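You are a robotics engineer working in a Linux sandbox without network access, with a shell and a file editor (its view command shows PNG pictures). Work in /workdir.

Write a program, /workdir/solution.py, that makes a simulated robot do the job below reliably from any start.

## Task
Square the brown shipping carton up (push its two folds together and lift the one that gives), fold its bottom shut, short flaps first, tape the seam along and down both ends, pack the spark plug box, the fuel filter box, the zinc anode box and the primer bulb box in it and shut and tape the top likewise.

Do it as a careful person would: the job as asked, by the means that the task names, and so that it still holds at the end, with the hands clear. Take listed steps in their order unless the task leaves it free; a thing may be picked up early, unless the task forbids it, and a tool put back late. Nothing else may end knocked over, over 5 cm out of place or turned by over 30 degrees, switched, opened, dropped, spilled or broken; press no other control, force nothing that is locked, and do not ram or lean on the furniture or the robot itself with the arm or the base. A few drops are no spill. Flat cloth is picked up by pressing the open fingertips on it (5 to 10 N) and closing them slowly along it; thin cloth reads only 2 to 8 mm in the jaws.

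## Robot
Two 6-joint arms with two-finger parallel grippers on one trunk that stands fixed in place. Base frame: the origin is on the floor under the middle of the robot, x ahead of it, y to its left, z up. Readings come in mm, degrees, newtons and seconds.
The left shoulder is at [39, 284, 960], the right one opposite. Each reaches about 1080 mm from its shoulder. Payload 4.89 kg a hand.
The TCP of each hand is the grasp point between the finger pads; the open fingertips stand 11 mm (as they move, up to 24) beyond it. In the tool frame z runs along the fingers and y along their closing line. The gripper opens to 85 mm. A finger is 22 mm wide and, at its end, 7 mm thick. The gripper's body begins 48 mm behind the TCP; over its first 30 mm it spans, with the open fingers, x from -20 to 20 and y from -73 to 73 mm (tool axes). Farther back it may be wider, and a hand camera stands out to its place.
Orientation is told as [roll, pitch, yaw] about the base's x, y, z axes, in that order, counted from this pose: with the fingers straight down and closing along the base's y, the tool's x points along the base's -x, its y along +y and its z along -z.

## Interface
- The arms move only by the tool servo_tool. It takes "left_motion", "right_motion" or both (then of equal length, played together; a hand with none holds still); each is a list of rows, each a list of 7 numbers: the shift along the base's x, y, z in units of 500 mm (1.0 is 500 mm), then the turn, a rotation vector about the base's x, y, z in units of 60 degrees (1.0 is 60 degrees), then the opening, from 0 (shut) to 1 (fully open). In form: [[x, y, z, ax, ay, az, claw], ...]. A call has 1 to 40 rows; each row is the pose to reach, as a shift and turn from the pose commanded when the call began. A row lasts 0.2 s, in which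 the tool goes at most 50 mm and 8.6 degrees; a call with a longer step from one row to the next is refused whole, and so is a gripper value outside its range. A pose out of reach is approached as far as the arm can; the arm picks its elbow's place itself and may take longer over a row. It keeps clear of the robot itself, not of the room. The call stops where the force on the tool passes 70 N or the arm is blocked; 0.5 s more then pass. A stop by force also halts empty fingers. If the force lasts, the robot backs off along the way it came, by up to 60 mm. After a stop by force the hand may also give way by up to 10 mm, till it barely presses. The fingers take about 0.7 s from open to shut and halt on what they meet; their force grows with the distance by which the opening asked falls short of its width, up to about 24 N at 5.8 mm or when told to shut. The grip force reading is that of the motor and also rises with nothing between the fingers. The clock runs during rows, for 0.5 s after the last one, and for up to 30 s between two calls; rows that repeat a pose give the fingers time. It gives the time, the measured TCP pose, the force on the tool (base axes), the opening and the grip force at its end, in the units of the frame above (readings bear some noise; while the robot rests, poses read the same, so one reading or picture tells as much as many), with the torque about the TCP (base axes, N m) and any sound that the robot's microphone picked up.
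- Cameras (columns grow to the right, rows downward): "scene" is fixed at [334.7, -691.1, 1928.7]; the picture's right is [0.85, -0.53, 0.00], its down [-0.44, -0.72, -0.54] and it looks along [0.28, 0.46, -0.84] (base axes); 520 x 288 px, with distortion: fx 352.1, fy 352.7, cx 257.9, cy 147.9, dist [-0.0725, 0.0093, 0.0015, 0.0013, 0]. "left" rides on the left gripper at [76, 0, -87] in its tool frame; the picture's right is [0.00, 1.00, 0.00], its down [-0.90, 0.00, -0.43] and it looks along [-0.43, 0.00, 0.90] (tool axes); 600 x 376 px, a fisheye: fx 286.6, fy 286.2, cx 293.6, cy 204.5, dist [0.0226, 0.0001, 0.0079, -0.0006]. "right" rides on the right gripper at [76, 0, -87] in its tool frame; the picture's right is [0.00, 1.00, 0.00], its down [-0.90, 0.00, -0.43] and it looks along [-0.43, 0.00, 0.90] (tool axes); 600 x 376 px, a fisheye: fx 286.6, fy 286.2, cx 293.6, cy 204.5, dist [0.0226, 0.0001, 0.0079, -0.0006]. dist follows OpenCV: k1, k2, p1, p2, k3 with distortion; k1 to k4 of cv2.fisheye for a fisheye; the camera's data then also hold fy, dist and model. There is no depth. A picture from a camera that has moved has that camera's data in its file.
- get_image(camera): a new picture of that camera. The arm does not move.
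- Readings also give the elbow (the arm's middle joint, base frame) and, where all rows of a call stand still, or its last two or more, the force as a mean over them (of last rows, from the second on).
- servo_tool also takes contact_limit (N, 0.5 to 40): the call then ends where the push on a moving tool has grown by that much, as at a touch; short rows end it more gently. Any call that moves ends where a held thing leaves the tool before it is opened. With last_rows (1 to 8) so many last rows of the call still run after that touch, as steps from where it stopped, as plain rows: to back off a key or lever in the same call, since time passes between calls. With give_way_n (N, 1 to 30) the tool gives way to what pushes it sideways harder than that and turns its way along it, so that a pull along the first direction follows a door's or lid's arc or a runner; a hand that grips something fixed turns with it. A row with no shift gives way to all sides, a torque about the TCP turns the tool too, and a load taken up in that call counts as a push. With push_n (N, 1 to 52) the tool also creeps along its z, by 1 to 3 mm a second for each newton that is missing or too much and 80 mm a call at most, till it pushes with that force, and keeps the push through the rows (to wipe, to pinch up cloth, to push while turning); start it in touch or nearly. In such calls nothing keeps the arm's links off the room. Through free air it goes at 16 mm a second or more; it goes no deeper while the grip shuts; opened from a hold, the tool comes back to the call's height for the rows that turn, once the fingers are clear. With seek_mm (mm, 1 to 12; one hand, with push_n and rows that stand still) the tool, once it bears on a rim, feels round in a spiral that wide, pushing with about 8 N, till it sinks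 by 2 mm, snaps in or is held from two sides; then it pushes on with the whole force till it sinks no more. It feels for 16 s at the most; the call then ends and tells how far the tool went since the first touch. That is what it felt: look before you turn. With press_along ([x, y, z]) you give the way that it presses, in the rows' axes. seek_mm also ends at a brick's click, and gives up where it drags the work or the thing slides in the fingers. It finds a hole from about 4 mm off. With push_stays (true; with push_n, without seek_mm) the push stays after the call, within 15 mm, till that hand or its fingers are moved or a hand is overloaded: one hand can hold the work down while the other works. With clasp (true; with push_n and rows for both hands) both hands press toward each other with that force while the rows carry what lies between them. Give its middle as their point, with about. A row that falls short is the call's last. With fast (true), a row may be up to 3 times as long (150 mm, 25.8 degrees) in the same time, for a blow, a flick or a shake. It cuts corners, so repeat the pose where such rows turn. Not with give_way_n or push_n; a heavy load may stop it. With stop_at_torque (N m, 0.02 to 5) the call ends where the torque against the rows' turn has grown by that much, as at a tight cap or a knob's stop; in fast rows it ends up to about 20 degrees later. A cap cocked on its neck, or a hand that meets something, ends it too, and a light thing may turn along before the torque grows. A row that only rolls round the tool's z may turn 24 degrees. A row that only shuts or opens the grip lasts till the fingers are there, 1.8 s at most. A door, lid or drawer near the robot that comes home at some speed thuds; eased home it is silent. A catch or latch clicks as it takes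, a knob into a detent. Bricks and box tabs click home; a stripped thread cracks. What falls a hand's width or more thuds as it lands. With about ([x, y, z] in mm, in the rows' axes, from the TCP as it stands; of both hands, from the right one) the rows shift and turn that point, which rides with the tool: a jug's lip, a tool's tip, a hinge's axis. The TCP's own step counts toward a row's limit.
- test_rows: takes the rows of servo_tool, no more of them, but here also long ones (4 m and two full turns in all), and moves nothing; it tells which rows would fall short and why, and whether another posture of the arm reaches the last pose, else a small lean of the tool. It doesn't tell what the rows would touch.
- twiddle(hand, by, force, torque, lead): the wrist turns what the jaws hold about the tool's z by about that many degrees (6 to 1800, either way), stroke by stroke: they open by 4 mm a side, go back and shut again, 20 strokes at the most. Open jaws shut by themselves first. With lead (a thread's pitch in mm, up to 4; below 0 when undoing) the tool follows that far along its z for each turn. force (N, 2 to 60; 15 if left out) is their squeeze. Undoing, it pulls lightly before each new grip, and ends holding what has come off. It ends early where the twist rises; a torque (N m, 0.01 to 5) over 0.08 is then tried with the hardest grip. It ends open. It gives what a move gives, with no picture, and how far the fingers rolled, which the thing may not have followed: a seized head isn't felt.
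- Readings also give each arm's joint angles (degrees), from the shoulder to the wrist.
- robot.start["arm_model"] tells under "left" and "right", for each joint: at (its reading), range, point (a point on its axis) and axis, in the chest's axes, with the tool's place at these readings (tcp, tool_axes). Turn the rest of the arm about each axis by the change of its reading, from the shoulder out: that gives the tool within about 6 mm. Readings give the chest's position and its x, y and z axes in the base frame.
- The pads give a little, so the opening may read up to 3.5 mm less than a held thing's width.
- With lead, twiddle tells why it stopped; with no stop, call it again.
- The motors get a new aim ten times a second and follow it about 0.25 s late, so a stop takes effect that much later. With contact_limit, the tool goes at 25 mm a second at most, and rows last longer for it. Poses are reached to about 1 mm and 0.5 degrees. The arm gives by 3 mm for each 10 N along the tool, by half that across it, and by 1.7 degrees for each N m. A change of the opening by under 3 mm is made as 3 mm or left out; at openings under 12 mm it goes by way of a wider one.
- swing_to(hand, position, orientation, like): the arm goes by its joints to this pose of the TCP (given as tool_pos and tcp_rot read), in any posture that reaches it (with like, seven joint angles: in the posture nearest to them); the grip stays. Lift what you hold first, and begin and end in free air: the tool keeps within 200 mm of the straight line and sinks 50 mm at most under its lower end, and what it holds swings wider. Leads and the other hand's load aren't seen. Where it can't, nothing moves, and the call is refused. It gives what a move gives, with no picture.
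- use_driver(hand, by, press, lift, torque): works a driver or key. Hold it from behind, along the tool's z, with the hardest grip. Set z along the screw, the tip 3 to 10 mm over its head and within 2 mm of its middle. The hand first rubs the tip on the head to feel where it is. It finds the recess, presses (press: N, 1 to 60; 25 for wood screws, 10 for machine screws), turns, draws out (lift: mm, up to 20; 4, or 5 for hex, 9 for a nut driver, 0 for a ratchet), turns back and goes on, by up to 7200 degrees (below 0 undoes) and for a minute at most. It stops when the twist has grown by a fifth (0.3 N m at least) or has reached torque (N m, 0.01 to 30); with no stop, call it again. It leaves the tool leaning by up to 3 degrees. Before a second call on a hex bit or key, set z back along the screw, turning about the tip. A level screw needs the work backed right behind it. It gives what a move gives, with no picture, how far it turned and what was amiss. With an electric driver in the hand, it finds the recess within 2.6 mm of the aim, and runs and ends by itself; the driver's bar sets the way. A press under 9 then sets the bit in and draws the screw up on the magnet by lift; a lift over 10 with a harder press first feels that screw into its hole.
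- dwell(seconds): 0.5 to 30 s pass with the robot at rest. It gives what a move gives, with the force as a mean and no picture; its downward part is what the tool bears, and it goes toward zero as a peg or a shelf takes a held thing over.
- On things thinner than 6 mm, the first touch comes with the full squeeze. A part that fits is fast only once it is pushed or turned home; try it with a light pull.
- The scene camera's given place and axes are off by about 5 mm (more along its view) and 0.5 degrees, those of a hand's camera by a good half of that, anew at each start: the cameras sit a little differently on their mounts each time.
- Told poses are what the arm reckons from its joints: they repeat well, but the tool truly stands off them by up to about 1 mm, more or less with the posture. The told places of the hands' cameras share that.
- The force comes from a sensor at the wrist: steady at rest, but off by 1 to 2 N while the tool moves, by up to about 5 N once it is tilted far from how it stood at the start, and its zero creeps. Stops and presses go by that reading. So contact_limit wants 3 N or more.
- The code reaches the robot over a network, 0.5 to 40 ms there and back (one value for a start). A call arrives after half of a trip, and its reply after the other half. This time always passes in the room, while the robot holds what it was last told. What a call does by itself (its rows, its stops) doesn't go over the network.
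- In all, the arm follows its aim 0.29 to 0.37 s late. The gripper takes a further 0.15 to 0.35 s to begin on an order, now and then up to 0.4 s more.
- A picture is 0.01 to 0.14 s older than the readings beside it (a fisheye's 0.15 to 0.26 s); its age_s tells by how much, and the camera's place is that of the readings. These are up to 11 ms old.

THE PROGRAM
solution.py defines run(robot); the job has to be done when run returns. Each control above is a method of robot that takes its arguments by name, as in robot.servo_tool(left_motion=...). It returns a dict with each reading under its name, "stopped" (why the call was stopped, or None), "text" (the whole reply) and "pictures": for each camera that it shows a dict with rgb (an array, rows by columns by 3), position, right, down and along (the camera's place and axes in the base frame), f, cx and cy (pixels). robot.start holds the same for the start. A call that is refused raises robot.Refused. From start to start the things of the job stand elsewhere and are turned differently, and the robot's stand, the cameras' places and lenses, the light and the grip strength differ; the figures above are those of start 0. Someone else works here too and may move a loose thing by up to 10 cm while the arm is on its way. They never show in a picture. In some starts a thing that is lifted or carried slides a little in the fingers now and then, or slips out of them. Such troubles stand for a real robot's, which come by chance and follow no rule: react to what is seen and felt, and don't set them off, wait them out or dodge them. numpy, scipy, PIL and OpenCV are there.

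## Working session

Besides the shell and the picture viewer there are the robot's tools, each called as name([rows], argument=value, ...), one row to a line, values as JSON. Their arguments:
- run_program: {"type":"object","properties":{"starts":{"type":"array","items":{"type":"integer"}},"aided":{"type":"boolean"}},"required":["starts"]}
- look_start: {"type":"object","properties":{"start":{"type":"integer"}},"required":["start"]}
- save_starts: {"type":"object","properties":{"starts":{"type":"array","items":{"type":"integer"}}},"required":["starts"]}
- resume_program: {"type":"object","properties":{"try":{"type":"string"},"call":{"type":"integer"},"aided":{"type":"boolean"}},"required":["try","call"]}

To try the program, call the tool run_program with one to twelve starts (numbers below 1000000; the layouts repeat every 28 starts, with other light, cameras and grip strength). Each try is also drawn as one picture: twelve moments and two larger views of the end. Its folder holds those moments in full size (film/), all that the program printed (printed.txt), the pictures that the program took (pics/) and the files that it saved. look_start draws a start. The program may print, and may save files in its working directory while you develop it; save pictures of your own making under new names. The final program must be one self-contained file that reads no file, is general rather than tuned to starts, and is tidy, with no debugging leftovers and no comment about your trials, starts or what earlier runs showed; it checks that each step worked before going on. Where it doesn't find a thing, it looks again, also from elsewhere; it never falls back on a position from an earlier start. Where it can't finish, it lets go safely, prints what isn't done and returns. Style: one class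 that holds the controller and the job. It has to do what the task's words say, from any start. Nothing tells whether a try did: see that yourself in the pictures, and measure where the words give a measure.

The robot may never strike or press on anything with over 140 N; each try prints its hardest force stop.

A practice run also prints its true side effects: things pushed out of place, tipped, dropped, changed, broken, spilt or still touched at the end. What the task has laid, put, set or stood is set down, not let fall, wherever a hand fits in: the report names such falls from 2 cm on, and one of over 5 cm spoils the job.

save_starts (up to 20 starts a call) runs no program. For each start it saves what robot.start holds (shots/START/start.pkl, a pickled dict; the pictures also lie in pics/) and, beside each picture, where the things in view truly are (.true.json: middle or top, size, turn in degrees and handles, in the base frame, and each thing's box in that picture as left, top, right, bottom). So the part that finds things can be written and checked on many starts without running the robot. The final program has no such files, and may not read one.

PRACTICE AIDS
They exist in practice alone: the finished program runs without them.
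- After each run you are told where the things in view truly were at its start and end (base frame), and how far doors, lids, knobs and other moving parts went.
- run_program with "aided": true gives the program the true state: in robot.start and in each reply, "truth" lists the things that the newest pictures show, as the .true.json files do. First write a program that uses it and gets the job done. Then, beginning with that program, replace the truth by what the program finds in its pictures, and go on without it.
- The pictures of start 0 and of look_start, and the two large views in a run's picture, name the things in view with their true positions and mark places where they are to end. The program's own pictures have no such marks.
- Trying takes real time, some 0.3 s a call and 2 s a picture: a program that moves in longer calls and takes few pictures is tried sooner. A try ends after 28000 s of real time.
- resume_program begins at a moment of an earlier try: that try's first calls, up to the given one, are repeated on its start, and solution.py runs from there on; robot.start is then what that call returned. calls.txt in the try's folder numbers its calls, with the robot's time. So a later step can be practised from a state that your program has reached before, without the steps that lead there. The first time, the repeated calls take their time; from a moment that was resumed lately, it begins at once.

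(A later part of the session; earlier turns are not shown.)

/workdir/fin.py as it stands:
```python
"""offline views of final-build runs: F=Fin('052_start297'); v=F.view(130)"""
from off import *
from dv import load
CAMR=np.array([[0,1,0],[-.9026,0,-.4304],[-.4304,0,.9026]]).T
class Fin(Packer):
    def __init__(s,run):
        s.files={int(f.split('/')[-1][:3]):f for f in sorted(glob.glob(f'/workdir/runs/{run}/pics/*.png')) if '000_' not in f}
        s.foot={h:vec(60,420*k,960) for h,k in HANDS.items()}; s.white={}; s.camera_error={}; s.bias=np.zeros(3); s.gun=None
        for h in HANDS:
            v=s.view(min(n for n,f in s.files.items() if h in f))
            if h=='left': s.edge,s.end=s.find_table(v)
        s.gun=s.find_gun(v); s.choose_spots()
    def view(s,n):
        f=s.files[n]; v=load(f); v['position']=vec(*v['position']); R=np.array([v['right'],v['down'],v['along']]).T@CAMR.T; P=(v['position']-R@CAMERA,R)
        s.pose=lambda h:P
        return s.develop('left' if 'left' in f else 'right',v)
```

run_program(starts=[7085,7088,7089,7091,7092,7094,7096,7097,7099,7101,7102,7104])

```text
start 7085: the program ran to its end; ended at 879 s after 368 calls; force stops 0; side effects: none; picture: runs/081_start7085/film.png
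truly, at the start (base frame, mm): spark plug box middle [656.0, 81.0, 754.0], turned -169.0 degrees; brown shipping carton inside top [743.0, -111.0, 818.0], turned -67.0 degrees; fuel filter box middle [654.0, 192.0, 760.0], turned 12.0 degrees; zinc anode box middle [763.0, 149.0, 755.0], turned -86.0 degrees; primer bulb box middle [893.0, 122.0, 761.0], turned -168.0 degrees; brown shipping carton back bottom flap middle [760.0, -266.0, 751.0], turned to 0.0 degrees (shut 90.0, open 0.0); red tape gun middle [835.0, -455.0, 769.0], turned 15.0 degrees; brown shipping carton back wall middle [842.0, -232.0, 751.0], turned to 178.0 degrees (shut 90.0, open 0.0); brown shipping carton front bottom flap middle [702.0, -128.0, 742.0], turned to 0.0 degrees (shut 90.0, open 0.0); brown shipping carton left bottom flap middle [692.0, -95.0, 748.0], turned to 0.0 degrees (shut 90.0, open 0.0); brown shipping carton left wall middle [770.0, -61.0, 748.0], turned to 2.0 degrees (shut 90.0, open 0.0)
truly, at the end (base frame, mm): brown shipping carton middle [779.0, -61.0, 792.0], turned -46.0 degrees; brown shipping carton back top flap middle [698.0, -143.0, 843.0], turned to 90.0 degrees (shut 90.0, open 0.0); brown shipping carton right top flap middle [776.0, -168.0, 839.0], turned to 89.8 degrees (shut 90.0, open 0.0)
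truly, parts that move: brown shipping carton back bottom flap turns from 90 (shut) to 0 (open) degrees: 0 at the start, 0 to 90.3 on the way, 90 at the end; brown shipping carton back wall turns from 90 (shut) to 0 (open) degrees: 178 at the start, 45 to 178 on the way, 90.8 at the end; brown shipping carton front bottom flap turns from 90 (shut) to 0 (open) degrees: 0 at the start, 0 to 90.1 on the way, 90 at the end; brown shipping carton left bottom flap turns from 90 (shut) to 0 (open) degrees: 0 at the start, 0 to 93.2 on the way, 89.7 at the end; brown shipping carton left wall turns from 90 (shut) to 0 (open) degrees: 2 at the start, 2 to 135 on the way, 89.2 at the end; brown shipping carton left top flap turns from 90 (shut) to 0 (open) degrees: 0 at the start, 0 to 91.5 on the way, 89.8 at the end; brown shipping carton front top flap turns from 90 (shut) to 0 (open) degrees: 0 at the start, -0.3 to 90.3 on the way, 90.1 at the end; brown shipping carton back top flap turns from 90 (shut) to 0 (open) degrees: 0 at the start, -1.7 to 90.3 on the way, 90 at the end
The carton is packed and taped.

start 7088: the program ran to its end; ended at 921 s after 387 calls; force stops 0; side effects: none; picture: runs/081_start7088/film.png
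truly, at the start (base frame, mm): spark plug box middle [681.0, 80.0, 754.0], turned -11.0 degrees; brown shipping carton inside top [856.0, -269.0, 818.0], turned -129.0 degrees; fuel filter box middle [839.0, 106.0, 760.0], turned -75.0 degrees; zinc anode box middle [753.0, -25.0, 755.0], turned 159.0 degrees; primer bulb box middle [925.0, -24.0, 761.0], turned 5.0 degrees; brown shipping carton right bottom flap middle [708.0, -387.0, 744.0], turned to -0.0 degrees (shut 90.0, open 0.0); brown shipping carton back bottom flap middle [727.0, -358.0, 751.0], turned to 0.0 degrees (shut 90.0, open 0.0); brown shipping carton right wall middle [774.0, -441.0, 744.0], turned to 2.0 degrees (shut 90.0, open 0.0); brown shipping carton back wall middle [796.0, -413.0, 751.0], turned to 178.0 degrees (shut 90.0, open 0.0)
truly, at the end (base frame, mm): brown shipping carton middle [778.0, -59.0, 792.0], turned -45.0 degrees; brown shipping carton back top flap middle [697.0, -141.0, 843.0], turned to 89.8 degrees (shut 90.0, open 0.0); brown shipping carton right top flap middle [776.0, -166.0, 839.0], turned to 89.7 degrees (shut 90.0, open 0.0)
truly, parts that move: brown shipping carton right bottom flap turns from 90 (shut) to 0 (open) degrees: -0 at the start, -0 to 93.2 on the way, 89.7 at the end; brown shipping carton back bottom flap turns from 90 (shut) to 0 (open) degrees: 0 at the start, 0 to 90.3 on the way, 90 at the end; brown shipping carton right wall turns from 90 (shut) to 0 (open) degrees: 2 at the start, 2 to 135 on the way, 89.3 at the end; brown shipping carton back wall turns from 90 (shut) to 0 (open) degrees: 178 at the start, 45 to 178 on the way, 90.7 at the end; brown shipping carton left bottom flap turns from 90 (shut) to 0 (open) degrees: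 0 at the start, 0 to 93.1 on the way, 89.7 at the end; brown shipping carton front bottom flap turns from 90 (shut) to 0 (open) degrees: 0 at the start, -0.1 to 90.1 on the way, 90 at the end; brown shipping carton left wall turns from 90 (shut) to 0 (open) degrees: 2 at the start, 2 to 135 on the way, 89.3 at the end; brown shipping carton left top flap turns from 90 (shut) to 0 (open) degrees: 0 at the start, 0 to 92.1 on the way, 89.7 at the end
The carton is packed and taped.

start 7089: the program ran to its end; ended at 880 s after 367 calls; force stops 0; side effects: none; picture: runs/081_start7089/film.png
truly, at the start (base frame, mm): brown shipping carton middle [696.0, -278.0, 742.0], turned -84.0 degrees; spark plug box middle [660.0, -69.0, 754.0], turned -69.0 degrees; brown shipping carton inside top [651.0, -282.0, 818.0], turned -84.0 degrees; fuel filter box middle [757.0, 162.0, 760.0], turned 151.0 degrees; zinc anode box middle [759.0, -5.0, 755.0], turned 25.0 degrees; primer bulb box middle [887.0, 114.0, 761.0], turned 133.0 degrees; brown shipping carton back bottom flap middle [623.0, -436.0, 751.0], turned to 0.0 degrees (shut 90.0, open 0.0); brown shipping carton back wall middle [711.0, -427.0, 751.0], turned to 178.0 degrees (shut 90.0, open 0.0); brown shipping carton back top flap middle [800.0, -417.0, 751.0], turned to 0.0 degrees (shut 90.0, open 0.0); brown shipping carton front bottom flap middle [607.0, -287.0, 742.0], turned to 0.0 degrees (shut 90.0, open 0.0); brown shipping carton left bottom flap middle [607.0, -252.0, 748.0], turned to 0.0 degrees (shut 90.0, open 0.0); brown shipping carton left wall middle [692.0, -243.0, 748.0], turned to 2.0 degrees (shut 90.0, open 0.0); brown shipping carton front top flap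 middle [784.0, -268.0, 742.0], turned to 0.0 degrees (shut 90.0, open 0.0); brown shipping carton left top flap middle [776.0, -234.0, 748.0], turned to 0.0 degrees (shut 90.0, open 0.0); red tape gun middle [827.0, -670.0, 769.0], turned 20.0 degrees
truly, at the end (base frame, mm): brown shipping carton middle [780.0, -62.0, 792.0], turned -45.0 degrees; brown shipping carton back top flap middle [699.0, -144.0, 843.0], turned to 89.8 degrees (shut 90.0, open 0.0); brown shipping carton right top flap middle [777.0, -169.0, 839.0], turned to 89.7 degrees (shut 90.0, open 0.0)
truly, parts that move: brown shipping carton back bottom flap turns from 90 (shut) to 0 (open) degrees: 0 at the start, 0 to 90.3 on the way, 90 at the end; brown shipping carton back wall turns from 90 (shut) to 0 (open) degrees: 178 at the start, 45 to 178 on the way, 90.5 at the end; brown shipping carton back top flap turns from 90 (shut) to 0 (open) degrees: 0 at the start, -1.6 to 90.1 on the way, 89.8 at the end; brown shipping carton front bottom flap turns from 90 (shut) to 0 (open) degrees: 0 at the start, 0 to 90.3 on the way, 90 at the end; brown shipping carton left bottom flap turns from 90 (shut) to 0 (open) degrees: 0 at the start, 0 to 92.4 on the way, 89.7 at the end; brown shipping carton left wall turns from 90 (shut) to 0 (open) degrees: 2 at the start, 2 to 135 on the way, 89.5 at the end; brown shipping carton front top flap turns from 90 (shut) to 0 (open) degrees: 0 at the start, -0.1 to 90.3 on the way, 90 at the end; brown shipping carton left top flap turns from 90 (shut) to 0 (open) degrees: 0 at the start, 0 to 91 on the way, 89.7 at the end
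The carton is packed and taped.

start 7091: the program ran to its end; ended at 911 s after 384 calls; force stops 0; side effects: none; picture: runs/081_start7091/film.png
truly, at the start (base frame, mm): brown shipping carton middle [775.0, -195.0, 742.0], turned -90.0 degrees; spark plug box middle [712.0, 152.0, 754.0], turned -5.0 degrees; brown shipping carton inside top [730.0, -195.0, 818.0], turned -90.0 degrees; fuel filter box middle [946.0, 28.0, 760.0], turned -82.0 degrees; zinc anode box middle [862.0, 147.0, 755.0], turned -146.0 degrees; primer bulb box middle [820.0, -14.0, 761.0], turned -118.0 degrees; brown shipping carton back bottom flap middle [686.0, -345.0, 751.0], turned to 0.0 degrees (shut 90.0, open 0.0); brown shipping carton front bottom flap middle [686.0, -195.0, 742.0], turned to 0.0 degrees (shut 90.0, open 0.0); brown shipping carton back wall middle [775.0, -345.0, 751.0], turned to 178.0 degrees (shut 90.0, open 0.0); brown shipping carton left bottom flap middle [690.0, -160.0, 748.0], turned to 0.0 degrees (shut 90.0, open 0.0); brown shipping carton left wall middle [775.0, -160.0, 748.0], turned to 2.0 degrees (shut 90.0, open 0.0); brown shipping carton back top flap middle [864.0, -345.0, 751.0], turned to 0.0 degrees (shut 90.0, open 0.0); brown shipping carton front top flap middle [864.0, -195.0, 742.0], turned to 0.0 degrees (shut 90.0, open 0.0); brown shipping carton left top flap middle [860.0, -160.0, 748.0], turned to 0.0 degrees (shut 90.0, open 0.0); red tape gun middle [794.0, -606.0, 769.0], turned 10.0 degrees
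truly, at the end (base frame, mm): brown shipping carton middle [779.0, -62.0, 792.0], turned -46.0 degrees; brown shipping carton back top flap middle [697.0, -143.0, 843.0], turned to 90.0 degrees (shut 90.0, open 0.0); brown shipping carton right top flap middle [776.0, -169.0, 839.0], turned to 89.8 degrees (shut 90.0, open 0.0)
truly, parts that move: brown shipping carton back bottom flap turns from 90 (shut) to 0 (open) degrees: 0 at the start, -0.5 to 90.3 on the way, 90 at the end; brown shipping carton front bottom flap turns from 90 (shut) to 0 (open) degrees: 0 at the start, 0 to 90.1 on the way, 90 at the end; brown shipping carton back wall turns from 90 (shut) to 0 (open) degrees: 178 at the start, 45 to 178 on the way, 90.3 at the end; brown shipping carton left bottom flap turns from 90 (shut) to 0 (open) degrees: 0 at the start, 0 to 93.1 on the way, 89.7 at the end; brown shipping carton left wall turns from 90 (shut) to 0 (open) degrees: 2 at the start, 2 to 135 on the way, 89.7 at the end; brown shipping carton back top flap turns from 90 (shut) to 0 (open) degrees: 0 at the start, -1.8 to 90.3 on the way, 90 at the end; brown shipping carton front top flap turns from 90 (shut) to 0 (open) degrees: 0 at the start, 0 to 90.3 on the way, 90.1 at the end; brown shipping carton left top flap turns from 90 (shut) to 0 (open) degrees: 0 at the start, 0 to 91.9 on the way, 89.8 at the end
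Trouble while trying to make room for the carton: stopped in row 6 (left hand): the held thing left the tool; the commanded pose is now the measured one
The carton is packed and taped.

start 7092: the program ran to its end; ended at 931 s after 389 calls; force stops 0; side effects: none; picture: runs/081_start7092/film.png
truly, at the start (base frame, mm): brown shipping carton middle [771.0, -197.0, 742.0], turned -76.0 degrees; spark plug box middle [647.0, -5.0, 754.0], turned 112.0 degrees; brown shipping carton inside top [728.0, -208.0, 818.0], turned -76.0 degrees; fuel filter box middle [660.0, 210.0, 760.0], turned 116.0 degrees; zinc anode box middle [790.0, -8.0, 755.0], turned 70.0 degrees; primer bulb box middle [923.0, 48.0, 761.0], turned 93.0 degrees; brown shipping carton left bottom flap middle [680.0, -183.0, 748.0], turned to 0.0 degrees (shut 90.0, open 0.0); brown shipping carton front bottom flap middle [685.0, -218.0, 742.0], turned to 0.0 degrees (shut 90.0, open 0.0); brown shipping carton back bottom flap middle [721.0, -364.0, 751.0], turned to 0.0 degrees (shut 90.0, open 0.0); brown shipping carton left wall middle [763.0, -163.0, 748.0], turned to 2.0 degrees (shut 90.0, open 0.0); brown shipping carton back wall middle [808.0, -342.0, 751.0], turned to 178.0 degrees (shut 90.0, open 0.0); brown shipping carton left top flap middle [845.0, -142.0, 748.0], turned to 0.0 degrees (shut 90.0, open 0.0)
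truly, at the end (base frame, mm): brown shipping carton middle [779.0, -63.0, 792.0], turned -46.0 degrees; brown shipping carton back top flap middle [698.0, -145.0, 843.0], turned to 89.9 degrees (shut 90.0, open 0.0); brown shipping carton right top flap middle [776.0, -170.0, 839.0], turned to 89.7 degrees (shut 90.0, open 0.0)
truly, parts that move: brown shipping carton left bottom flap turns from 90 (shut) to 0 (open) degrees: 0 at the start, 0 to 93.3 on the way, 89.7 at the end; brown shipping carton front bottom flap turns from 90 (shut) to 0 (open) degrees: 0 at the start, 0 to 90.3 on the way, 90 at the end; brown shipping carton back bottom flap turns from 90 (shut) to 0 (open) degrees: 0 at the start, 0 to 90.3 on the way, 90 at the end; brown shipping carton left wall turns from 90 (shut) to 0 (open) degrees: 2 at the start, 2 to 135 on the way, 89.2 at the end; brown shipping carton back wall turns from 90 (shut) to 0 (open) degrees: 178 at the start, 45 to 178 on the way, 90.8 at the end; brown shipping carton left top flap turns from 90 (shut) to 0 (open) degrees: 0 at the start, 0 to 91.8 on the way, 89.7 at the end; brown shipping carton front top flap turns from 90 (shut) to 0 (open) degrees: 0 at the start, 0 to 90.3 on the way, 90 at the end; brown shipping carton back top flap turns from 90 (shut) to 0 (open) degrees: 0 at the start, -1.6 to 90.2 on the way, 89.9 at the end
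The carton is packed and taped.

start 7094: the program ran to its end; ended at 824 s after 345 calls; force stops 0; side effects: none; picture: runs/081_start7094/film.png
truly, at the start (base frame, mm): spark plug box middle [669.0, 348.0, 754.0], turned 60.0 degrees; brown shipping carton inside top [811.0, -50.0, 818.0], turned -120.0 degrees; fuel filter box middle [749.0, 105.0, 760.0], turned -161.0 degrees; zinc anode box middle [732.0, 202.0, 755.0], turned 119.0 degrees; primer bulb box middle [904.0, 153.0, 761.0], turned -60.0 degrees; brown shipping carton back bottom flap middle [697.0, -157.0, 751.0], turned to 0.0 degrees (shut 90.0, open 0.0); brown shipping carton right bottom flap middle [682.0, -189.0, 744.0], turned to -0.0 degrees (shut 90.0, open 0.0); brown shipping carton back wall middle [773.0, -202.0, 751.0], turned to 178.0 degrees (shut 90.0, open 0.0); brown shipping carton back top flap middle [850.0, -247.0, 751.0], turned to 0.0 degrees (shut 90.0, open 0.0); brown shipping carton front bottom flap middle [772.0, -28.0, 742.0], turned to 0.0 degrees (shut 90.0, open 0.0); brown shipping carton left bottom flap middle [793.0, 1.0, 748.0], turned to 0.0 degrees (shut 90.0, open 0.0); brown shipping carton left wall middle [867.0, -42.0, 748.0], turned to 2.0 degrees (shut 90.0, open 0.0); brown shipping carton front top flap middle [926.0, -117.0, 742.0], turned to 0.0 degrees (shut 90.0, open 0.0); brown shipping carton left top flap middle [940.0, -85.0, 748.0], turned to 0.0 degrees (shut 90.0, open 0.0); red tape gun middle [886.0, -472.0, 769.0], turned 13.0 degrees
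truly, at the end (base frame, mm): brown shipping carton middle [778.0, -57.0, 792.0], turned -45.0 degrees; brown shipping carton back top flap middle [696.0, -139.0, 843.0], turned to 89.8 degrees (shut 90.0, open 0.0); brown shipping carton right top flap middle [775.0, -164.0, 839.0], turned to 89.7 degrees (shut 90.0, open 0.0)
truly, parts that move: brown shipping carton back bottom flap turns from 90 (shut) to 0 (open) degrees: 0 at the start, -0.1 to 90.3 on the way, 90 at the end; brown shipping carton right bottom flap turns from 90 (shut) to 0 (open) degrees: -0 at the start, -0 to 94.8 on the way, 89.7 at the end; brown shipping carton back wall turns from 90 (shut) to 0 (open) degrees: 178 at the start, 45 to 178 on the way, 90.3 at the end; brown shipping carton back top flap turns from 90 (shut) to 0 (open) degrees: 0 at the start, -2.1 to 90.2 on the way, 89.8 at the end; brown shipping carton front bottom flap turns from 90 (shut) to 0 (open) degrees: 0 at the start, -0.1 to 90.3 on the way, 90 at the end; brown shipping carton left bottom flap turns from 90 (shut) to 0 (open) degrees: 0 at the start, 0 to 94.2 on the way, 89.7 at the end; brown shipping carton left wall turns from 90 (shut) to 0 (open) degrees: 2 at the start, 2 to 135 on the way, 89.7 at the end; brown shipping carton front top flap turns from 90 (shut) to 0 (open) degrees: 0 at the start, -0.1 to 90.3 on the way, 90 at the end
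The carton is packed and taped.

start 7096: the program ran to its end; ended at 886 s after 384 calls; force stops 0; side effects: none; picture: runs/081_start7096/film.png
truly, at the start (base frame, mm): brown shipping carton middle [851.0, -170.0, 742.0], turned -85.0 degrees; spark plug box middle [721.0, 14.0, 754.0], turned 172.0 degrees; brown shipping carton inside top [807.0, -175.0, 818.0], turned -85.0 degrees; fuel filter box middle [833.0, 143.0, 760.0], turned -58.0 degrees; zinc anode box middle [829.0, 1.0, 755.0], turned -101.0 degrees; primer bulb box middle [995.0, 79.0, 761.0], turned 158.0 degrees; brown shipping carton back bottom flap middle [777.0, -328.0, 751.0], turned to 0.0 degrees (shut 90.0, open 0.0); brown shipping carton front bottom flap middle [763.0, -179.0, 742.0], turned to 0.0 degrees (shut 90.0, open 0.0); brown shipping carton back wall middle [866.0, -320.0, 751.0], turned to 178.0 degrees (shut 90.0, open 0.0); brown shipping carton left bottom flap middle [764.0, -143.0, 748.0], turned to 0.0 degrees (shut 90.0, open 0.0); brown shipping carton left wall middle [848.0, -135.0, 748.0], turned to 2.0 degrees (shut 90.0, open 0.0); brown shipping carton back top flap middle [954.0, -311.0, 751.0], turned to 0.0 degrees (shut 90.0, open 0.0); red tape gun middle [851.0, -554.0, 769.0], turned 21.0 degrees; brown shipping carton front top flap middle [940.0, -162.0, 742.0], turned to 0.0 degrees (shut 90.0, open 0.0); brown shipping carton left top flap middle [933.0, -127.0, 748.0], turned to 0.0 degrees (shut 90.0, open 0.0)
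truly, at the end (base frame, mm): brown shipping carton middle [776.0, -57.0, 792.0], turned -46.0 degrees; brown shipping carton back top flap middle [696.0, -140.0, 843.0], turned to 90.0 degrees (shut 90.0, open 0.0); brown shipping carton right top flap middle [774.0, -165.0, 839.0], turned to 89.8 degrees (shut 90.0, open 0.0)
truly, parts that move: brown shipping carton back bottom flap turns from 90 (shut) to 0 (open) degrees: 0 at the start, -0.3 to 90.3 on the way, 90 at the end; brown shipping carton front bottom flap turns from 90 (shut) to 0 (open) degrees: 0 at the start, -0.1 to 90.3 on the way, 90 at the end; brown shipping carton back wall turns from 90 (shut) to 0 (open) degrees: 178 at the start, 45 to 178 on the way, 91 at the end; brown shipping carton left bottom flap turns from 90 (shut) to 0 (open) degrees: 0 at the start, 0 to 93.6 on the way, 89.7 at the end; brown shipping carton left wall turns from 90 (shut) to 0 (open) degrees: 2 at the start, 2 to 135 on the way, 89 at the end; brown shipping carton back top flap turns from 90 (shut) to 0 (open) degrees: 0 at the start, -1.2 to 90.3 on the way, 90 at the end; brown shipping carton front top flap turns from 90 (shut) to 0 (open) degrees: 0 at the start, -0.1 to 90.3 on the way, 90.1 at the end; brown shipping carton left top flap turns from 90 (shut) to 0 (open) degrees: 0 at the start, 0 to 90 on the way, 89.8 at the end
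The carton is packed and taped.

start 7097: the program ran to its end; ended at 885 s after 380 calls; force stops 0; side effects: none; picture: runs/081_start7097/film.png
truly, at the start (base frame, mm): brown shipping carton middle [734.0, -246.0, 742.0], turned -65.0 degrees; spark plug box middle [702.0, -21.0, 754.0], turned -59.0 degrees; brown shipping carton inside top [694.0, -265.0, 818.0], turned -65.0 degrees; fuel filter box middle [831.0, 96.0, 760.0], turned -53.0 degrees; zinc anode box middle [950.0, 33.0, 755.0], turned 73.0 degrees; primer bulb box middle [654.0, 147.0, 761.0], turned 57.0 degrees; brown shipping carton back bottom flap middle [717.0, -420.0, 751.0], turned to 0.0 degrees (shut 90.0, open 0.0); brown shipping carton back wall middle [798.0, -382.0, 751.0], turned to 178.0 degrees (shut 90.0, open 0.0); brown shipping carton front bottom flap middle [654.0, -284.0, 742.0], turned to 0.0 degrees (shut 90.0, open 0.0); brown shipping carton left bottom flap middle [643.0, -250.0, 748.0], turned to 0.0 degrees (shut 90.0, open 0.0); brown shipping carton left wall middle [720.0, -214.0, 748.0], turned to 2.0 degrees (shut 90.0, open 0.0); brown shipping carton back top flap middle [878.0, -345.0, 751.0], turned to 0.0 degrees (shut 90.0, open 0.0); brown shipping carton front top flap middle [815.0, -209.0, 742.0], turned to 0.0 degrees (shut 90.0, open 0.0); brown shipping carton left top flap middle [797.0, -179.0, 748.0], turned to 0.0 degrees (shut 90.0, open 0.0); red tape gun middle [842.0, -683.0, 769.0], turned -13.0 degrees
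truly, at the end (base frame, mm): brown shipping carton middle [777.0, -58.0, 792.0], turned -45.0 degrees; brown shipping carton back top flap middle [696.0, -140.0, 843.0], turned to 90.0 degrees (shut 90.0, open 0.0); brown shipping carton right top flap middle [774.0, -165.0, 839.0], turned to 89.8 degrees (shut 90.0, open 0.0)
truly, parts that move: brown shipping carton back bottom flap turns from 90 (shut) to 0 (open) degrees: 0 at the start, -0.3 to 90.3 on the way, 90 at the end; brown shipping carton back wall turns from 90 (shut) to 0 (open) degrees: 178 at the start, 45 to 178 on the way, 90.8 at the end; brown shipping carton front bottom flap turns from 90 (shut) to 0 (open) degrees: 0 at the start, 0 to 90.2 on the way, 90 at the end; brown shipping carton left bottom flap turns from 90 (shut) to 0 (open) degrees: 0 at the start, 0 to 93.5 on the way, 89.7 at the end; brown shipping carton left wall turns from 90 (shut) to 0 (open) degrees: 2 at the start, 2 to 135 on the way, 89.2 at the end; brown shipping carton back top flap turns from 90 (shut) to 0 (open) degrees: 0 at the start, -2.8 to 90.3 on the way, 90 at the end; brown shipping carton front top flap turns from 90 (shut) to 0 (open) degrees: 0 at the start, -0.2 to 90.3 on the way, 90.1 at the end; brown shipping carton left top flap turns from 90 (shut) to 0 (open) degrees: 0 at the start, 0 to 90 on the way, 89.8 at the end
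The carton is packed and taped.

start 7099: the program ran to its end; ended at 1065 s after 442 calls; force stops 0; side effects: none; picture: runs/081_start7099/film.png
truly, at the start (base frame, mm): brown shipping carton middle [825.0, -95.0, 742.0], turned -90.0 degrees; spark plug box middle [670.0, 137.0, 754.0], turned -101.0 degrees; brown shipping carton inside top [780.0, -95.0, 818.0], turned -90.0 degrees; fuel filter box middle [805.0, 282.0, 760.0], turned 24.0 degrees; zinc anode box middle [763.0, 166.0, 755.0], turned 162.0 degrees; primer bulb box middle [932.0, 124.0, 761.0], turned -7.0 degrees; brown shipping carton back bottom flap middle [736.0, -245.0, 751.0], turned to 0.0 degrees (shut 90.0, open 0.0); brown shipping carton back wall middle [825.0, -245.0, 751.0], turned to 178.0 degrees (shut 90.0, open 0.0); brown shipping carton front bottom flap middle [736.0, -95.0, 742.0], turned to 0.0 degrees (shut 90.0, open 0.0); brown shipping carton left bottom flap middle [740.0, -60.0, 748.0], turned to 0.0 degrees (shut 90.0, open 0.0); brown shipping carton left wall middle [825.0, -60.0, 748.0], turned to 2.0 degrees (shut 90.0, open 0.0); brown shipping carton back top flap middle [914.0, -245.0, 751.0], turned to 0.0 degrees (shut 90.0, open 0.0); brown shipping carton front top flap middle [914.0, -95.0, 742.0], turned to 0.0 degrees (shut 90.0, open 0.0); red tape gun middle [844.0, -506.0, 769.0], turned 10.0 degrees; brown shipping carton left top flap middle [910.0, -60.0, 748.0], turned to 0.0 degrees (shut 90.0, open 0.0)
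truly, at the end (base frame, mm): brown shipping carton middle [779.0, -60.0, 792.0], turned -46.0 degrees; brown shipping carton back top flap middle [697.0, -142.0, 843.0], turned to 90.0 degrees (shut 90.0, open 0.0); brown shipping carton right top flap middle [775.0, -168.0, 839.0], turned to 89.8 degrees (shut 90.0, open 0.0)
truly, parts that move: brown shipping carton back bottom flap turns from 90 (shut) to 0 (open) degrees: 0 at the start, -0.3 to 90.3 on the way, 90 at the end; brown shipping carton back wall turns from 90 (shut) to 0 (open) degrees: 178 at the start, 45 to 178 on the way, 90.9 at the end; brown shipping carton front bottom flap turns from 90 (shut) to 0 (open) degrees: 0 at the start, 0 to 90.3 on the way, 90 at the end; brown shipping carton left bottom flap turns from 90 (shut) to 0 (open) degrees: 0 at the start, 0 to 92.6 on the way, 89.7 at the end; brown shipping carton left wall turns from 90 (shut) to 0 (open) degrees: 2 at the start, 2 to 135 on the way, 89.1 at the end; brown shipping carton back top flap turns from 90 (shut) to 0 (open) degrees: 0 at the start, -1.8 to 90.3 on the way, 90 at the end; brown shipping carton front top flap turns from 90 (shut) to 0 (open) degrees: 0 at the start, 0 to 90.3 on the way, 90.1 at the end; brown shipping carton left top flap turns from 90 (shut) to 0 (open) degrees: 0 at the start, 0 to 91.3 on the way, 89.8 at the end
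Trouble while trying to pack the zinc anode box: the zinc anode box meets something on its way in
Trouble while trying to pack the zinc anode box: the zinc anode box meets something on its way in
Trouble while trying to pack the zinc anode box: the zinc anode box meets something on its way in
The carton is packed and taped.

start 7101: the program ran to its end; ended at 875 s after 365 calls; force stops 0; side effects: none; picture: runs/081_start7101/film.png
truly, at the start (base frame, mm): brown shipping carton middle [762.0, -69.0, 742.0], turned -84.0 degrees; spark plug box middle [705.0, 222.0, 754.0], turned 43.0 degrees; brown shipping carton inside top [718.0, -73.0, 818.0], turned -84.0 degrees; fuel filter box middle [877.0, 264.0, 760.0], turned 112.0 degrees; zinc anode box middle [843.0, 94.0, 755.0], turned 9.0 degrees; primer bulb box middle [976.0, 29.0, 761.0], turned -114.0 degrees; brown shipping carton back bottom flap middle [689.0, -227.0, 751.0], turned to 0.0 degrees (shut 90.0, open 0.0); brown shipping carton back wall middle [777.0, -218.0, 751.0], turned to 178.0 degrees (shut 90.0, open 0.0); brown shipping carton right wall middle [781.0, -253.0, 744.0], turned to 2.0 degrees (shut 90.0, open 0.0); brown shipping carton front bottom flap middle [674.0, -77.0, 742.0], turned to 0.0 degrees (shut 90.0, open 0.0); brown shipping carton left bottom flap middle [674.0, -42.0, 748.0], turned to 0.0 degrees (shut 90.0, open 0.0); brown shipping carton back top flap middle [866.0, -209.0, 751.0], turned to 0.0 degrees (shut 90.0, open 0.0); brown shipping carton left wall middle [759.0, -34.0, 748.0], turned to 2.0 degrees (shut 90.0, open 0.0)
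truly, at the end (base frame, mm): brown shipping carton middle [778.0, -60.0, 792.0], turned -46.0 degrees; brown shipping carton back top flap middle [697.0, -142.0, 843.0], turned to 90.0 degrees (shut 90.0, open 0.0); brown shipping carton right top flap middle [775.0, -167.0, 839.0], turned to 89.8 degrees (shut 90.0, open 0.0)
truly, parts that move: brown shipping carton back bottom flap turns from 90 (shut) to 0 (open) degrees: 0 at the start, -0.2 to 90.3 on the way, 90 at the end; brown shipping carton back wall turns from 90 (shut) to 0 (open) degrees: 178 at the start, 45 to 178 on the way, 90.6 at the end; brown shipping carton right wall turns from 90 (shut) to 0 (open) degrees: 2 at the start, 2 to 135 on the way, 89.4 at the end; brown shipping carton front bottom flap turns from 90 (shut) to 0 (open) degrees: 0 at the start, 0 to 90.2 on the way, 90 at the end; brown shipping carton left bottom flap turns from 90 (shut) to 0 (open) degrees: 0 at the start, 0 to 94.1 on the way, 89.7 at the end; brown shipping carton back top flap turns from 90 (shut) to 0 (open) degrees: 0 at the start, -1.7 to 90.3 on the way, 90 at the end; brown shipping carton left wall turns from 90 (shut) to 0 (open) degrees: 2 at the start, 2 to 135 on the way, 89.4 at the end; brown shipping carton left top flap turns from 90 (shut) to 0 (open) degrees: 0 at the start, 0 to 92.5 on the way, 89.8 at the end
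The carton is packed and taped.

start 7102: the program ran to its end; ended at 860 s after 363 calls; force stops 0; side effects: none; picture: runs/081_start7102/film.png
truly, at the start (base frame, mm): brown shipping carton middle [847.0, -188.0, 742.0], turned -85.0 degrees; spark plug box middle [713.0, -44.0, 754.0], turned -87.0 degrees; brown shipping carton inside top [802.0, -191.0, 818.0], turned -85.0 degrees; fuel filter box middle [826.0, 312.0, 760.0], turned 26.0 degrees; zinc anode box middle [817.0, 152.0, 755.0], turned 30.0 degrees; primer bulb box middle [869.0, 35.0, 761.0], turned -142.0 degrees; brown shipping carton back bottom flap middle [771.0, -345.0, 751.0], turned to 0.0 degrees (shut 90.0, open 0.0); brown shipping carton front bottom flap middle [758.0, -195.0, 742.0], turned to 0.0 degrees (shut 90.0, open 0.0); brown shipping carton left bottom flap middle [759.0, -160.0, 748.0], turned to 0.0 degrees (shut 90.0, open 0.0); brown shipping carton back wall middle [860.0, -337.0, 751.0], turned to 178.0 degrees (shut 90.0, open 0.0); brown shipping carton left wall middle [844.0, -153.0, 748.0], turned to 2.0 degrees (shut 90.0, open 0.0); brown shipping carton back top flap middle [948.0, -329.0, 751.0], turned to 0.0 degrees (shut 90.0, open 0.0)
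truly, at the end (base frame, mm): brown shipping carton middle [808.0, -58.0, 792.0], turned -46.0 degrees; brown shipping carton back top flap middle [727.0, -141.0, 843.0], turned to 90.0 degrees (shut 90.0, open 0.0)
truly, parts that move: brown shipping carton back bottom flap turns from 90 (shut) to 0 (open) degrees: 0 at the start, -0.4 to 90.3 on the way, 90 at the end; brown shipping carton front bottom flap turns from 90 (shut) to 0 (open) degrees: 0 at the start, -0.1 to 90.3 on the way, 90 at the end; brown shipping carton left bottom flap turns from 90 (shut) to 0 (open) degrees: 0 at the start, 0 to 92.7 on the way, 89.7 at the end; brown shipping carton back wall turns from 90 (shut) to 0 (open) degrees: 178 at the start, 45 to 178 on the way, 91.3 at the end; brown shipping carton left wall turns from 90 (shut) to 0 (open) degrees: 2 at the start, 2 to 135 on the way, 88.7 at the end; brown shipping carton back top flap turns from 90 (shut) to 0 (open) degrees: 0 at the start, -1.6 to 90.3 on the way, 90 at the end; brown shipping carton left top flap turns from 90 (shut) to 0 (open) degrees: 0 at the start, 0 to 90 on the way, 89.8 at the end; brown shipping carton front top flap turns from 90 (shut) to 0 (open) degrees: 0 at the start, 0 to 90.3 on the way, 90.1 at the end
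The carton is packed and taped.

start 7104: the program ran to its end; ended at 881 s after 374 calls; force stops 0; side effects: none; picture: runs/081_start7104/film.png
truly, at the start (base frame, mm): brown shipping carton middle [775.0, -45.0, 742.0], turned -90.0 degrees; spark plug box middle [653.0, 298.0, 754.0], turned 78.0 degrees; brown shipping carton inside top [730.0, -45.0, 818.0], turned -90.0 degrees; fuel filter box middle [782.0, 233.0, 760.0], turned -82.0 degrees; zinc anode box middle [946.0, 152.0, 755.0], turned -36.0 degrees; primer bulb box middle [643.0, 135.0, 761.0], turned 31.0 degrees; brown shipping carton back bottom flap middle [686.0, -195.0, 751.0], turned to 0.0 degrees (shut 90.0, open 0.0); brown shipping carton back wall middle [775.0, -195.0, 751.0], turned to 178.0 degrees (shut 90.0, open 0.0); red tape gun middle [794.0, -456.0, 769.0], turned 10.0 degrees; brown shipping carton back top flap middle [864.0, -195.0, 751.0], turned to 0.0 degrees (shut 90.0, open 0.0); brown shipping carton front bottom flap middle [686.0, -45.0, 742.0], turned to 0.0 degrees (shut 90.0, open 0.0); brown shipping carton left bottom flap middle [690.0, -10.0, 748.0], turned to 0.0 degrees (shut 90.0, open 0.0); brown shipping carton left wall middle [775.0, -10.0, 748.0], turned to 2.0 degrees (shut 90.0, open 0.0); brown shipping carton front top flap middle [864.0, -45.0, 742.0], turned to 0.0 degrees (shut 90.0, open 0.0); brown shipping carton left top flap middle [860.0, -10.0, 748.0], turned to 0.0 degrees (shut 90.0, open 0.0)
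truly, at the end (base frame, mm): brown shipping carton middle [774.0, -60.0, 792.0], turned -45.0 degrees; brown shipping carton back top flap middle [694.0, -143.0, 843.0], turned to 89.7 degrees (shut 90.0, open 0.0); brown shipping carton right top flap middle [773.0, -167.0, 839.0], turned to 89.7 degrees (shut 90.0, open 0.0)
truly, parts that move: brown shipping carton back bottom flap turns from 90 (shut) to 0 (open) degrees: 0 at the start, -0.4 to 90.3 on the way, 90 at the end; brown shipping carton back wall turns from 90 (shut) to 0 (open) degrees: 178 at the start, 45 to 178 on the way, 90.3 at the end; brown shipping carton back top flap turns from 90 (shut) to 0 (open) degrees: 0 at the start, -1.5 to 90 on the way, 89.7 at the end; brown shipping carton front bottom flap turns from 90 (shut) to 0 (open) degrees: 0 at the start, 0 to 90.3 on the way, 90 at the end; brown shipping carton left bottom flap turns from 90 (shut) to 0 (open) degrees: 0 at the start, 0 to 92.9 on the way, 89.7 at the end; brown shipping carton left wall turns from 90 (shut) to 0 (open) degrees: 2 at the start, 2 to 135 on the way, 89.7 at the end; brown shipping carton front top flap turns from 90 (shut) to 0 (open) degrees: 0 at the start, -0.1 to 90.3 on the way, 90 at the end; brown shipping carton left top flap turns from 90 (shut) to 0 (open) degrees: 0 at the start, 0 to 90 on the way, 89.7 at the end
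The carton is packed and taped.
```

```bash
cd /workdir && cmp solution.py final_081.py && echo same && python3 chk.py 081; python3 leaf.py 081 2>/dev/null | tail -15; ls runs | tail -14; wc -l src/*.py
```

```text
same
1 081_start7085 [1220. -118.  -81.] 0.97 moved [-2. -0.  0.] 0.98
4 081_start7088 [1237. -270.  -98.] 0.98 moved [-3. -1.  1.] 0.99
5 081_start7089 [1104. -274.  -84.] 0.98 moved [ 1. -1.  0.] 0.98
7 081_start7091 [1162. -266.  -91.] 0.99 moved [ 0. -0.  0.] 0.99
8 081_start7092 [1252. -196.  -88.] 0.98 moved [ 2. -1.  0.] 0.99
10 081_start7094 [1199.  -59.  -86.] 0.96 moved [ 2. -0.  0.] 0.97
12 081_start7096 [1238. -212.  -96.] 0.98 moved [-3. -0.  0.] 0.98
13 081_start7097 [1145. -217.  -82.] 0.98 moved [-1. -1.  0.] 0.99
15 081_start7099 [1210. -165.  -91.] 0.99 moved [-0.  0.  0.] 0.99
17 081_start7101 [1204.  -93.  -91.] 0.99 moved [-0. -0.  0.] 0.99
18 081_start7102 [1138. -150.  -76.] 0.98 moved [ 0.  0. -0.] 0.99
20 081_start7104 [1165. -113.  -90.] 0.97 moved [-0.  0. -0.] 0.98
079_start7084
080_start7065
081_start7085
081_start7088
081_start7089
081_start7091
081_start7092
081_start7094
081_start7096
081_start7097
081_start7099
081_start7101
081_start7102
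081_start7104
  284 src/a_head.py
  196 src/b_ctrl.py
  178 src/c_see.py
  782 src/d_job.py
    4 src/e_run.py
 1444 total
```

View /workdir/o.png

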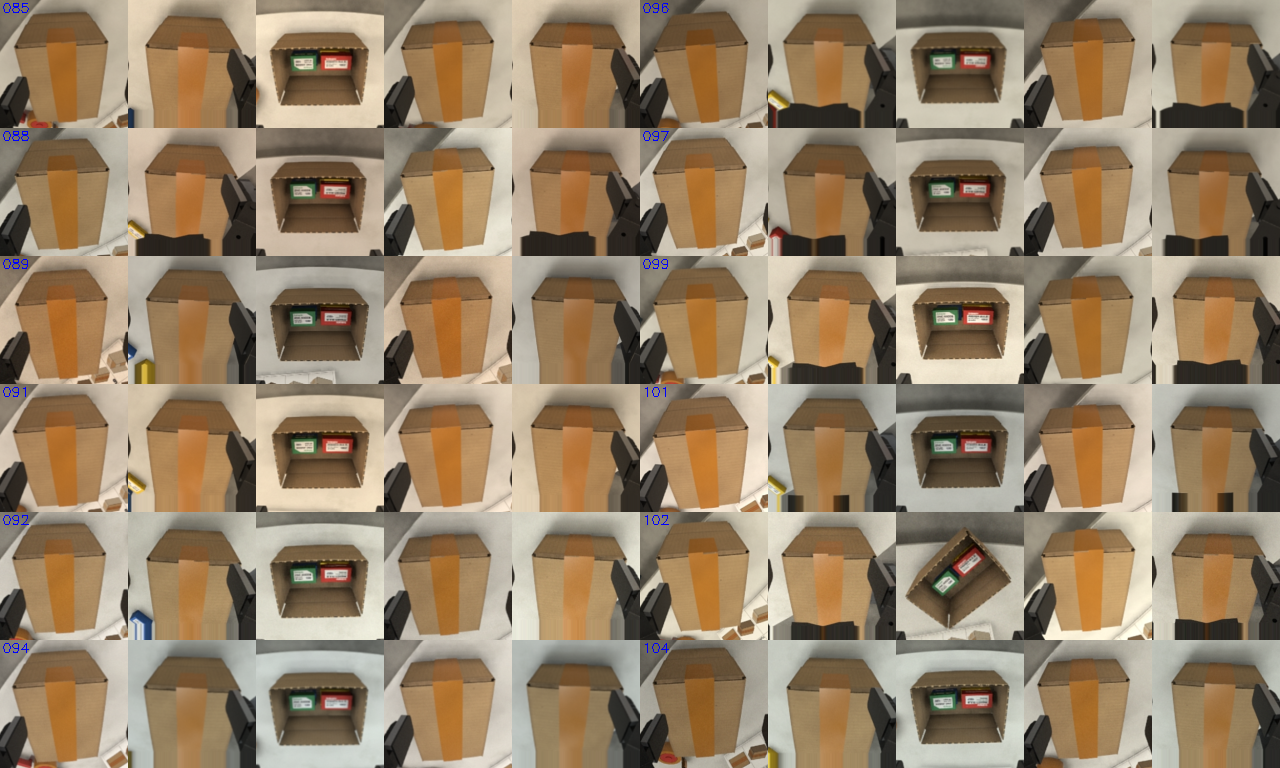

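```bash
cd /workdir && cat chk.py; ls runs/081_start7099; cat runs/081_start7099/printed.txt; grep -n get_image runs/081_start7099/calls.txt | tail -40
```

```text
"""montage of a final batch: bottom tape (2 ends), packed, top tape (2 ends): chk.py RUN"""
from fin import *
import sys,json
rows=[]
for d in sorted(glob.glob(f'runs/{sys.argv[1]}*/')):
    F=Fin(d[5:-1]); ns=sorted(F.files); P={n:vec(*json.load(open(F.files[n][:-3]+'json'))['position']) for n in ns}
    c=F.spots[ASKEW]+52*UP; e=level(ASKEW)
    pairs=[(a,b) for a,b in zip(ns,ns[1:]) if b==a+1 and 'left' in F.files[a] and np.linalg.norm((P[a]-c-220*e)[:2])<40 and np.linalg.norm((P[b]-c+220*e)[:2])<40]
    bot=[p for p in pairs if P[p[0]][2]>1090][-1:]; top=[p for p in pairs if P[p[0]][2]<1090][-1:]
    pk=[n for n in ns if 'right' in F.files[n] and np.linalg.norm(P[n][:2]-F.spots[SQUARE][:2]-(-170,0))<25][-1:]
    def crop(n,pt,w):
        if n is None: return np.zeros((128,128,3),np.uint8)
        v=load(F.files[n]); v['position']=vec(*v['position']); q=project(v,pt)
        return cv2.resize(cv2.getRectSubPix(np.ascontiguousarray(v['rgb'][...,::-1]),(w,w),(float(q[0]),float(q[1]))),(128,128),interpolation=cv2.INTER_AREA)
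    b=bot[0] if bot else (None,None); t=top[0] if top else (None,None)
    r=np.hstack([crop(b[0],c+90*UP+50*e,250),crop(b[1],c+90*UP-50*e,250),crop(pk[0] if pk else None,F.spots[SQUARE]+90*UP,230),crop(t[0],c+20*UP+50*e,250),crop(t[1],c+20*UP-50*e,250)])
    cv2.putText(r,d[-4:-1],(2,12),0,.45,(255,0,0),1); rows.append(r)
rows+=[rows[0]*0]*(len(rows)%2); h=len(rows)//2
cv2.imwrite('o.png',np.hstack([np.vstack(rows[:h]),np.vstack(rows[h:])]))
calls.txt
film
film.png
pics
printed.txt
solution.py
Trouble while trying to pack the zinc anode box: the zinc anode box meets something on its way in
Trouble while trying to pack the zinc anode box: the zinc anode box meets something on its way in
Trouble while trying to pack the zinc anode box: the zinc anode box meets something on its way in
The carton is packed and taped.
55:55 123.3 s get_image
68:68 152.6 s get_image
84:84 193.6 s get_image
92:92 223.7 s get_image
100:100 250.8 s get_image
128:128 305.1 s get_image
130:130 311.4 s get_image
143:143 341.2 s get_image
153:153 356.5 s get_image
155:155 359.1 s get_image
157:157 361.7 s get_image
189:189 436.7 s get_image
190:190 436.9 s get_image
192:192 441.8 s get_image
200:200 469.6 s get_image
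208:208 498.4 s get_image
216:216 527.4 s get_image
219:219 534.5 s get_image
231:231 568.7 s get_image
234:234 577.4 s get_image
247:247 607.6 s get_image
250:250 613.3 s get_image
269:269 661.9 s get_image
272:272 667.5 s get_image
291:291 715.2 s get_image
294:294 720.8 s get_image
313:313 769.5 s get_image
316:316 775.1 s get_image
328:328 806.4 s get_image
331:331 812.7 s get_image
343:343 842.7 s get_image
351:351 870.3 s get_image
379:379 927.4 s get_image
381:381 933.6 s get_image
394:394 963.4 s get_image
404:404 978.6 s get_image
406:406 981.2 s get_image
409:409 985.1 s get_image
440:440 1059.4 s get_image
441:441 1059.6 s get_image
```

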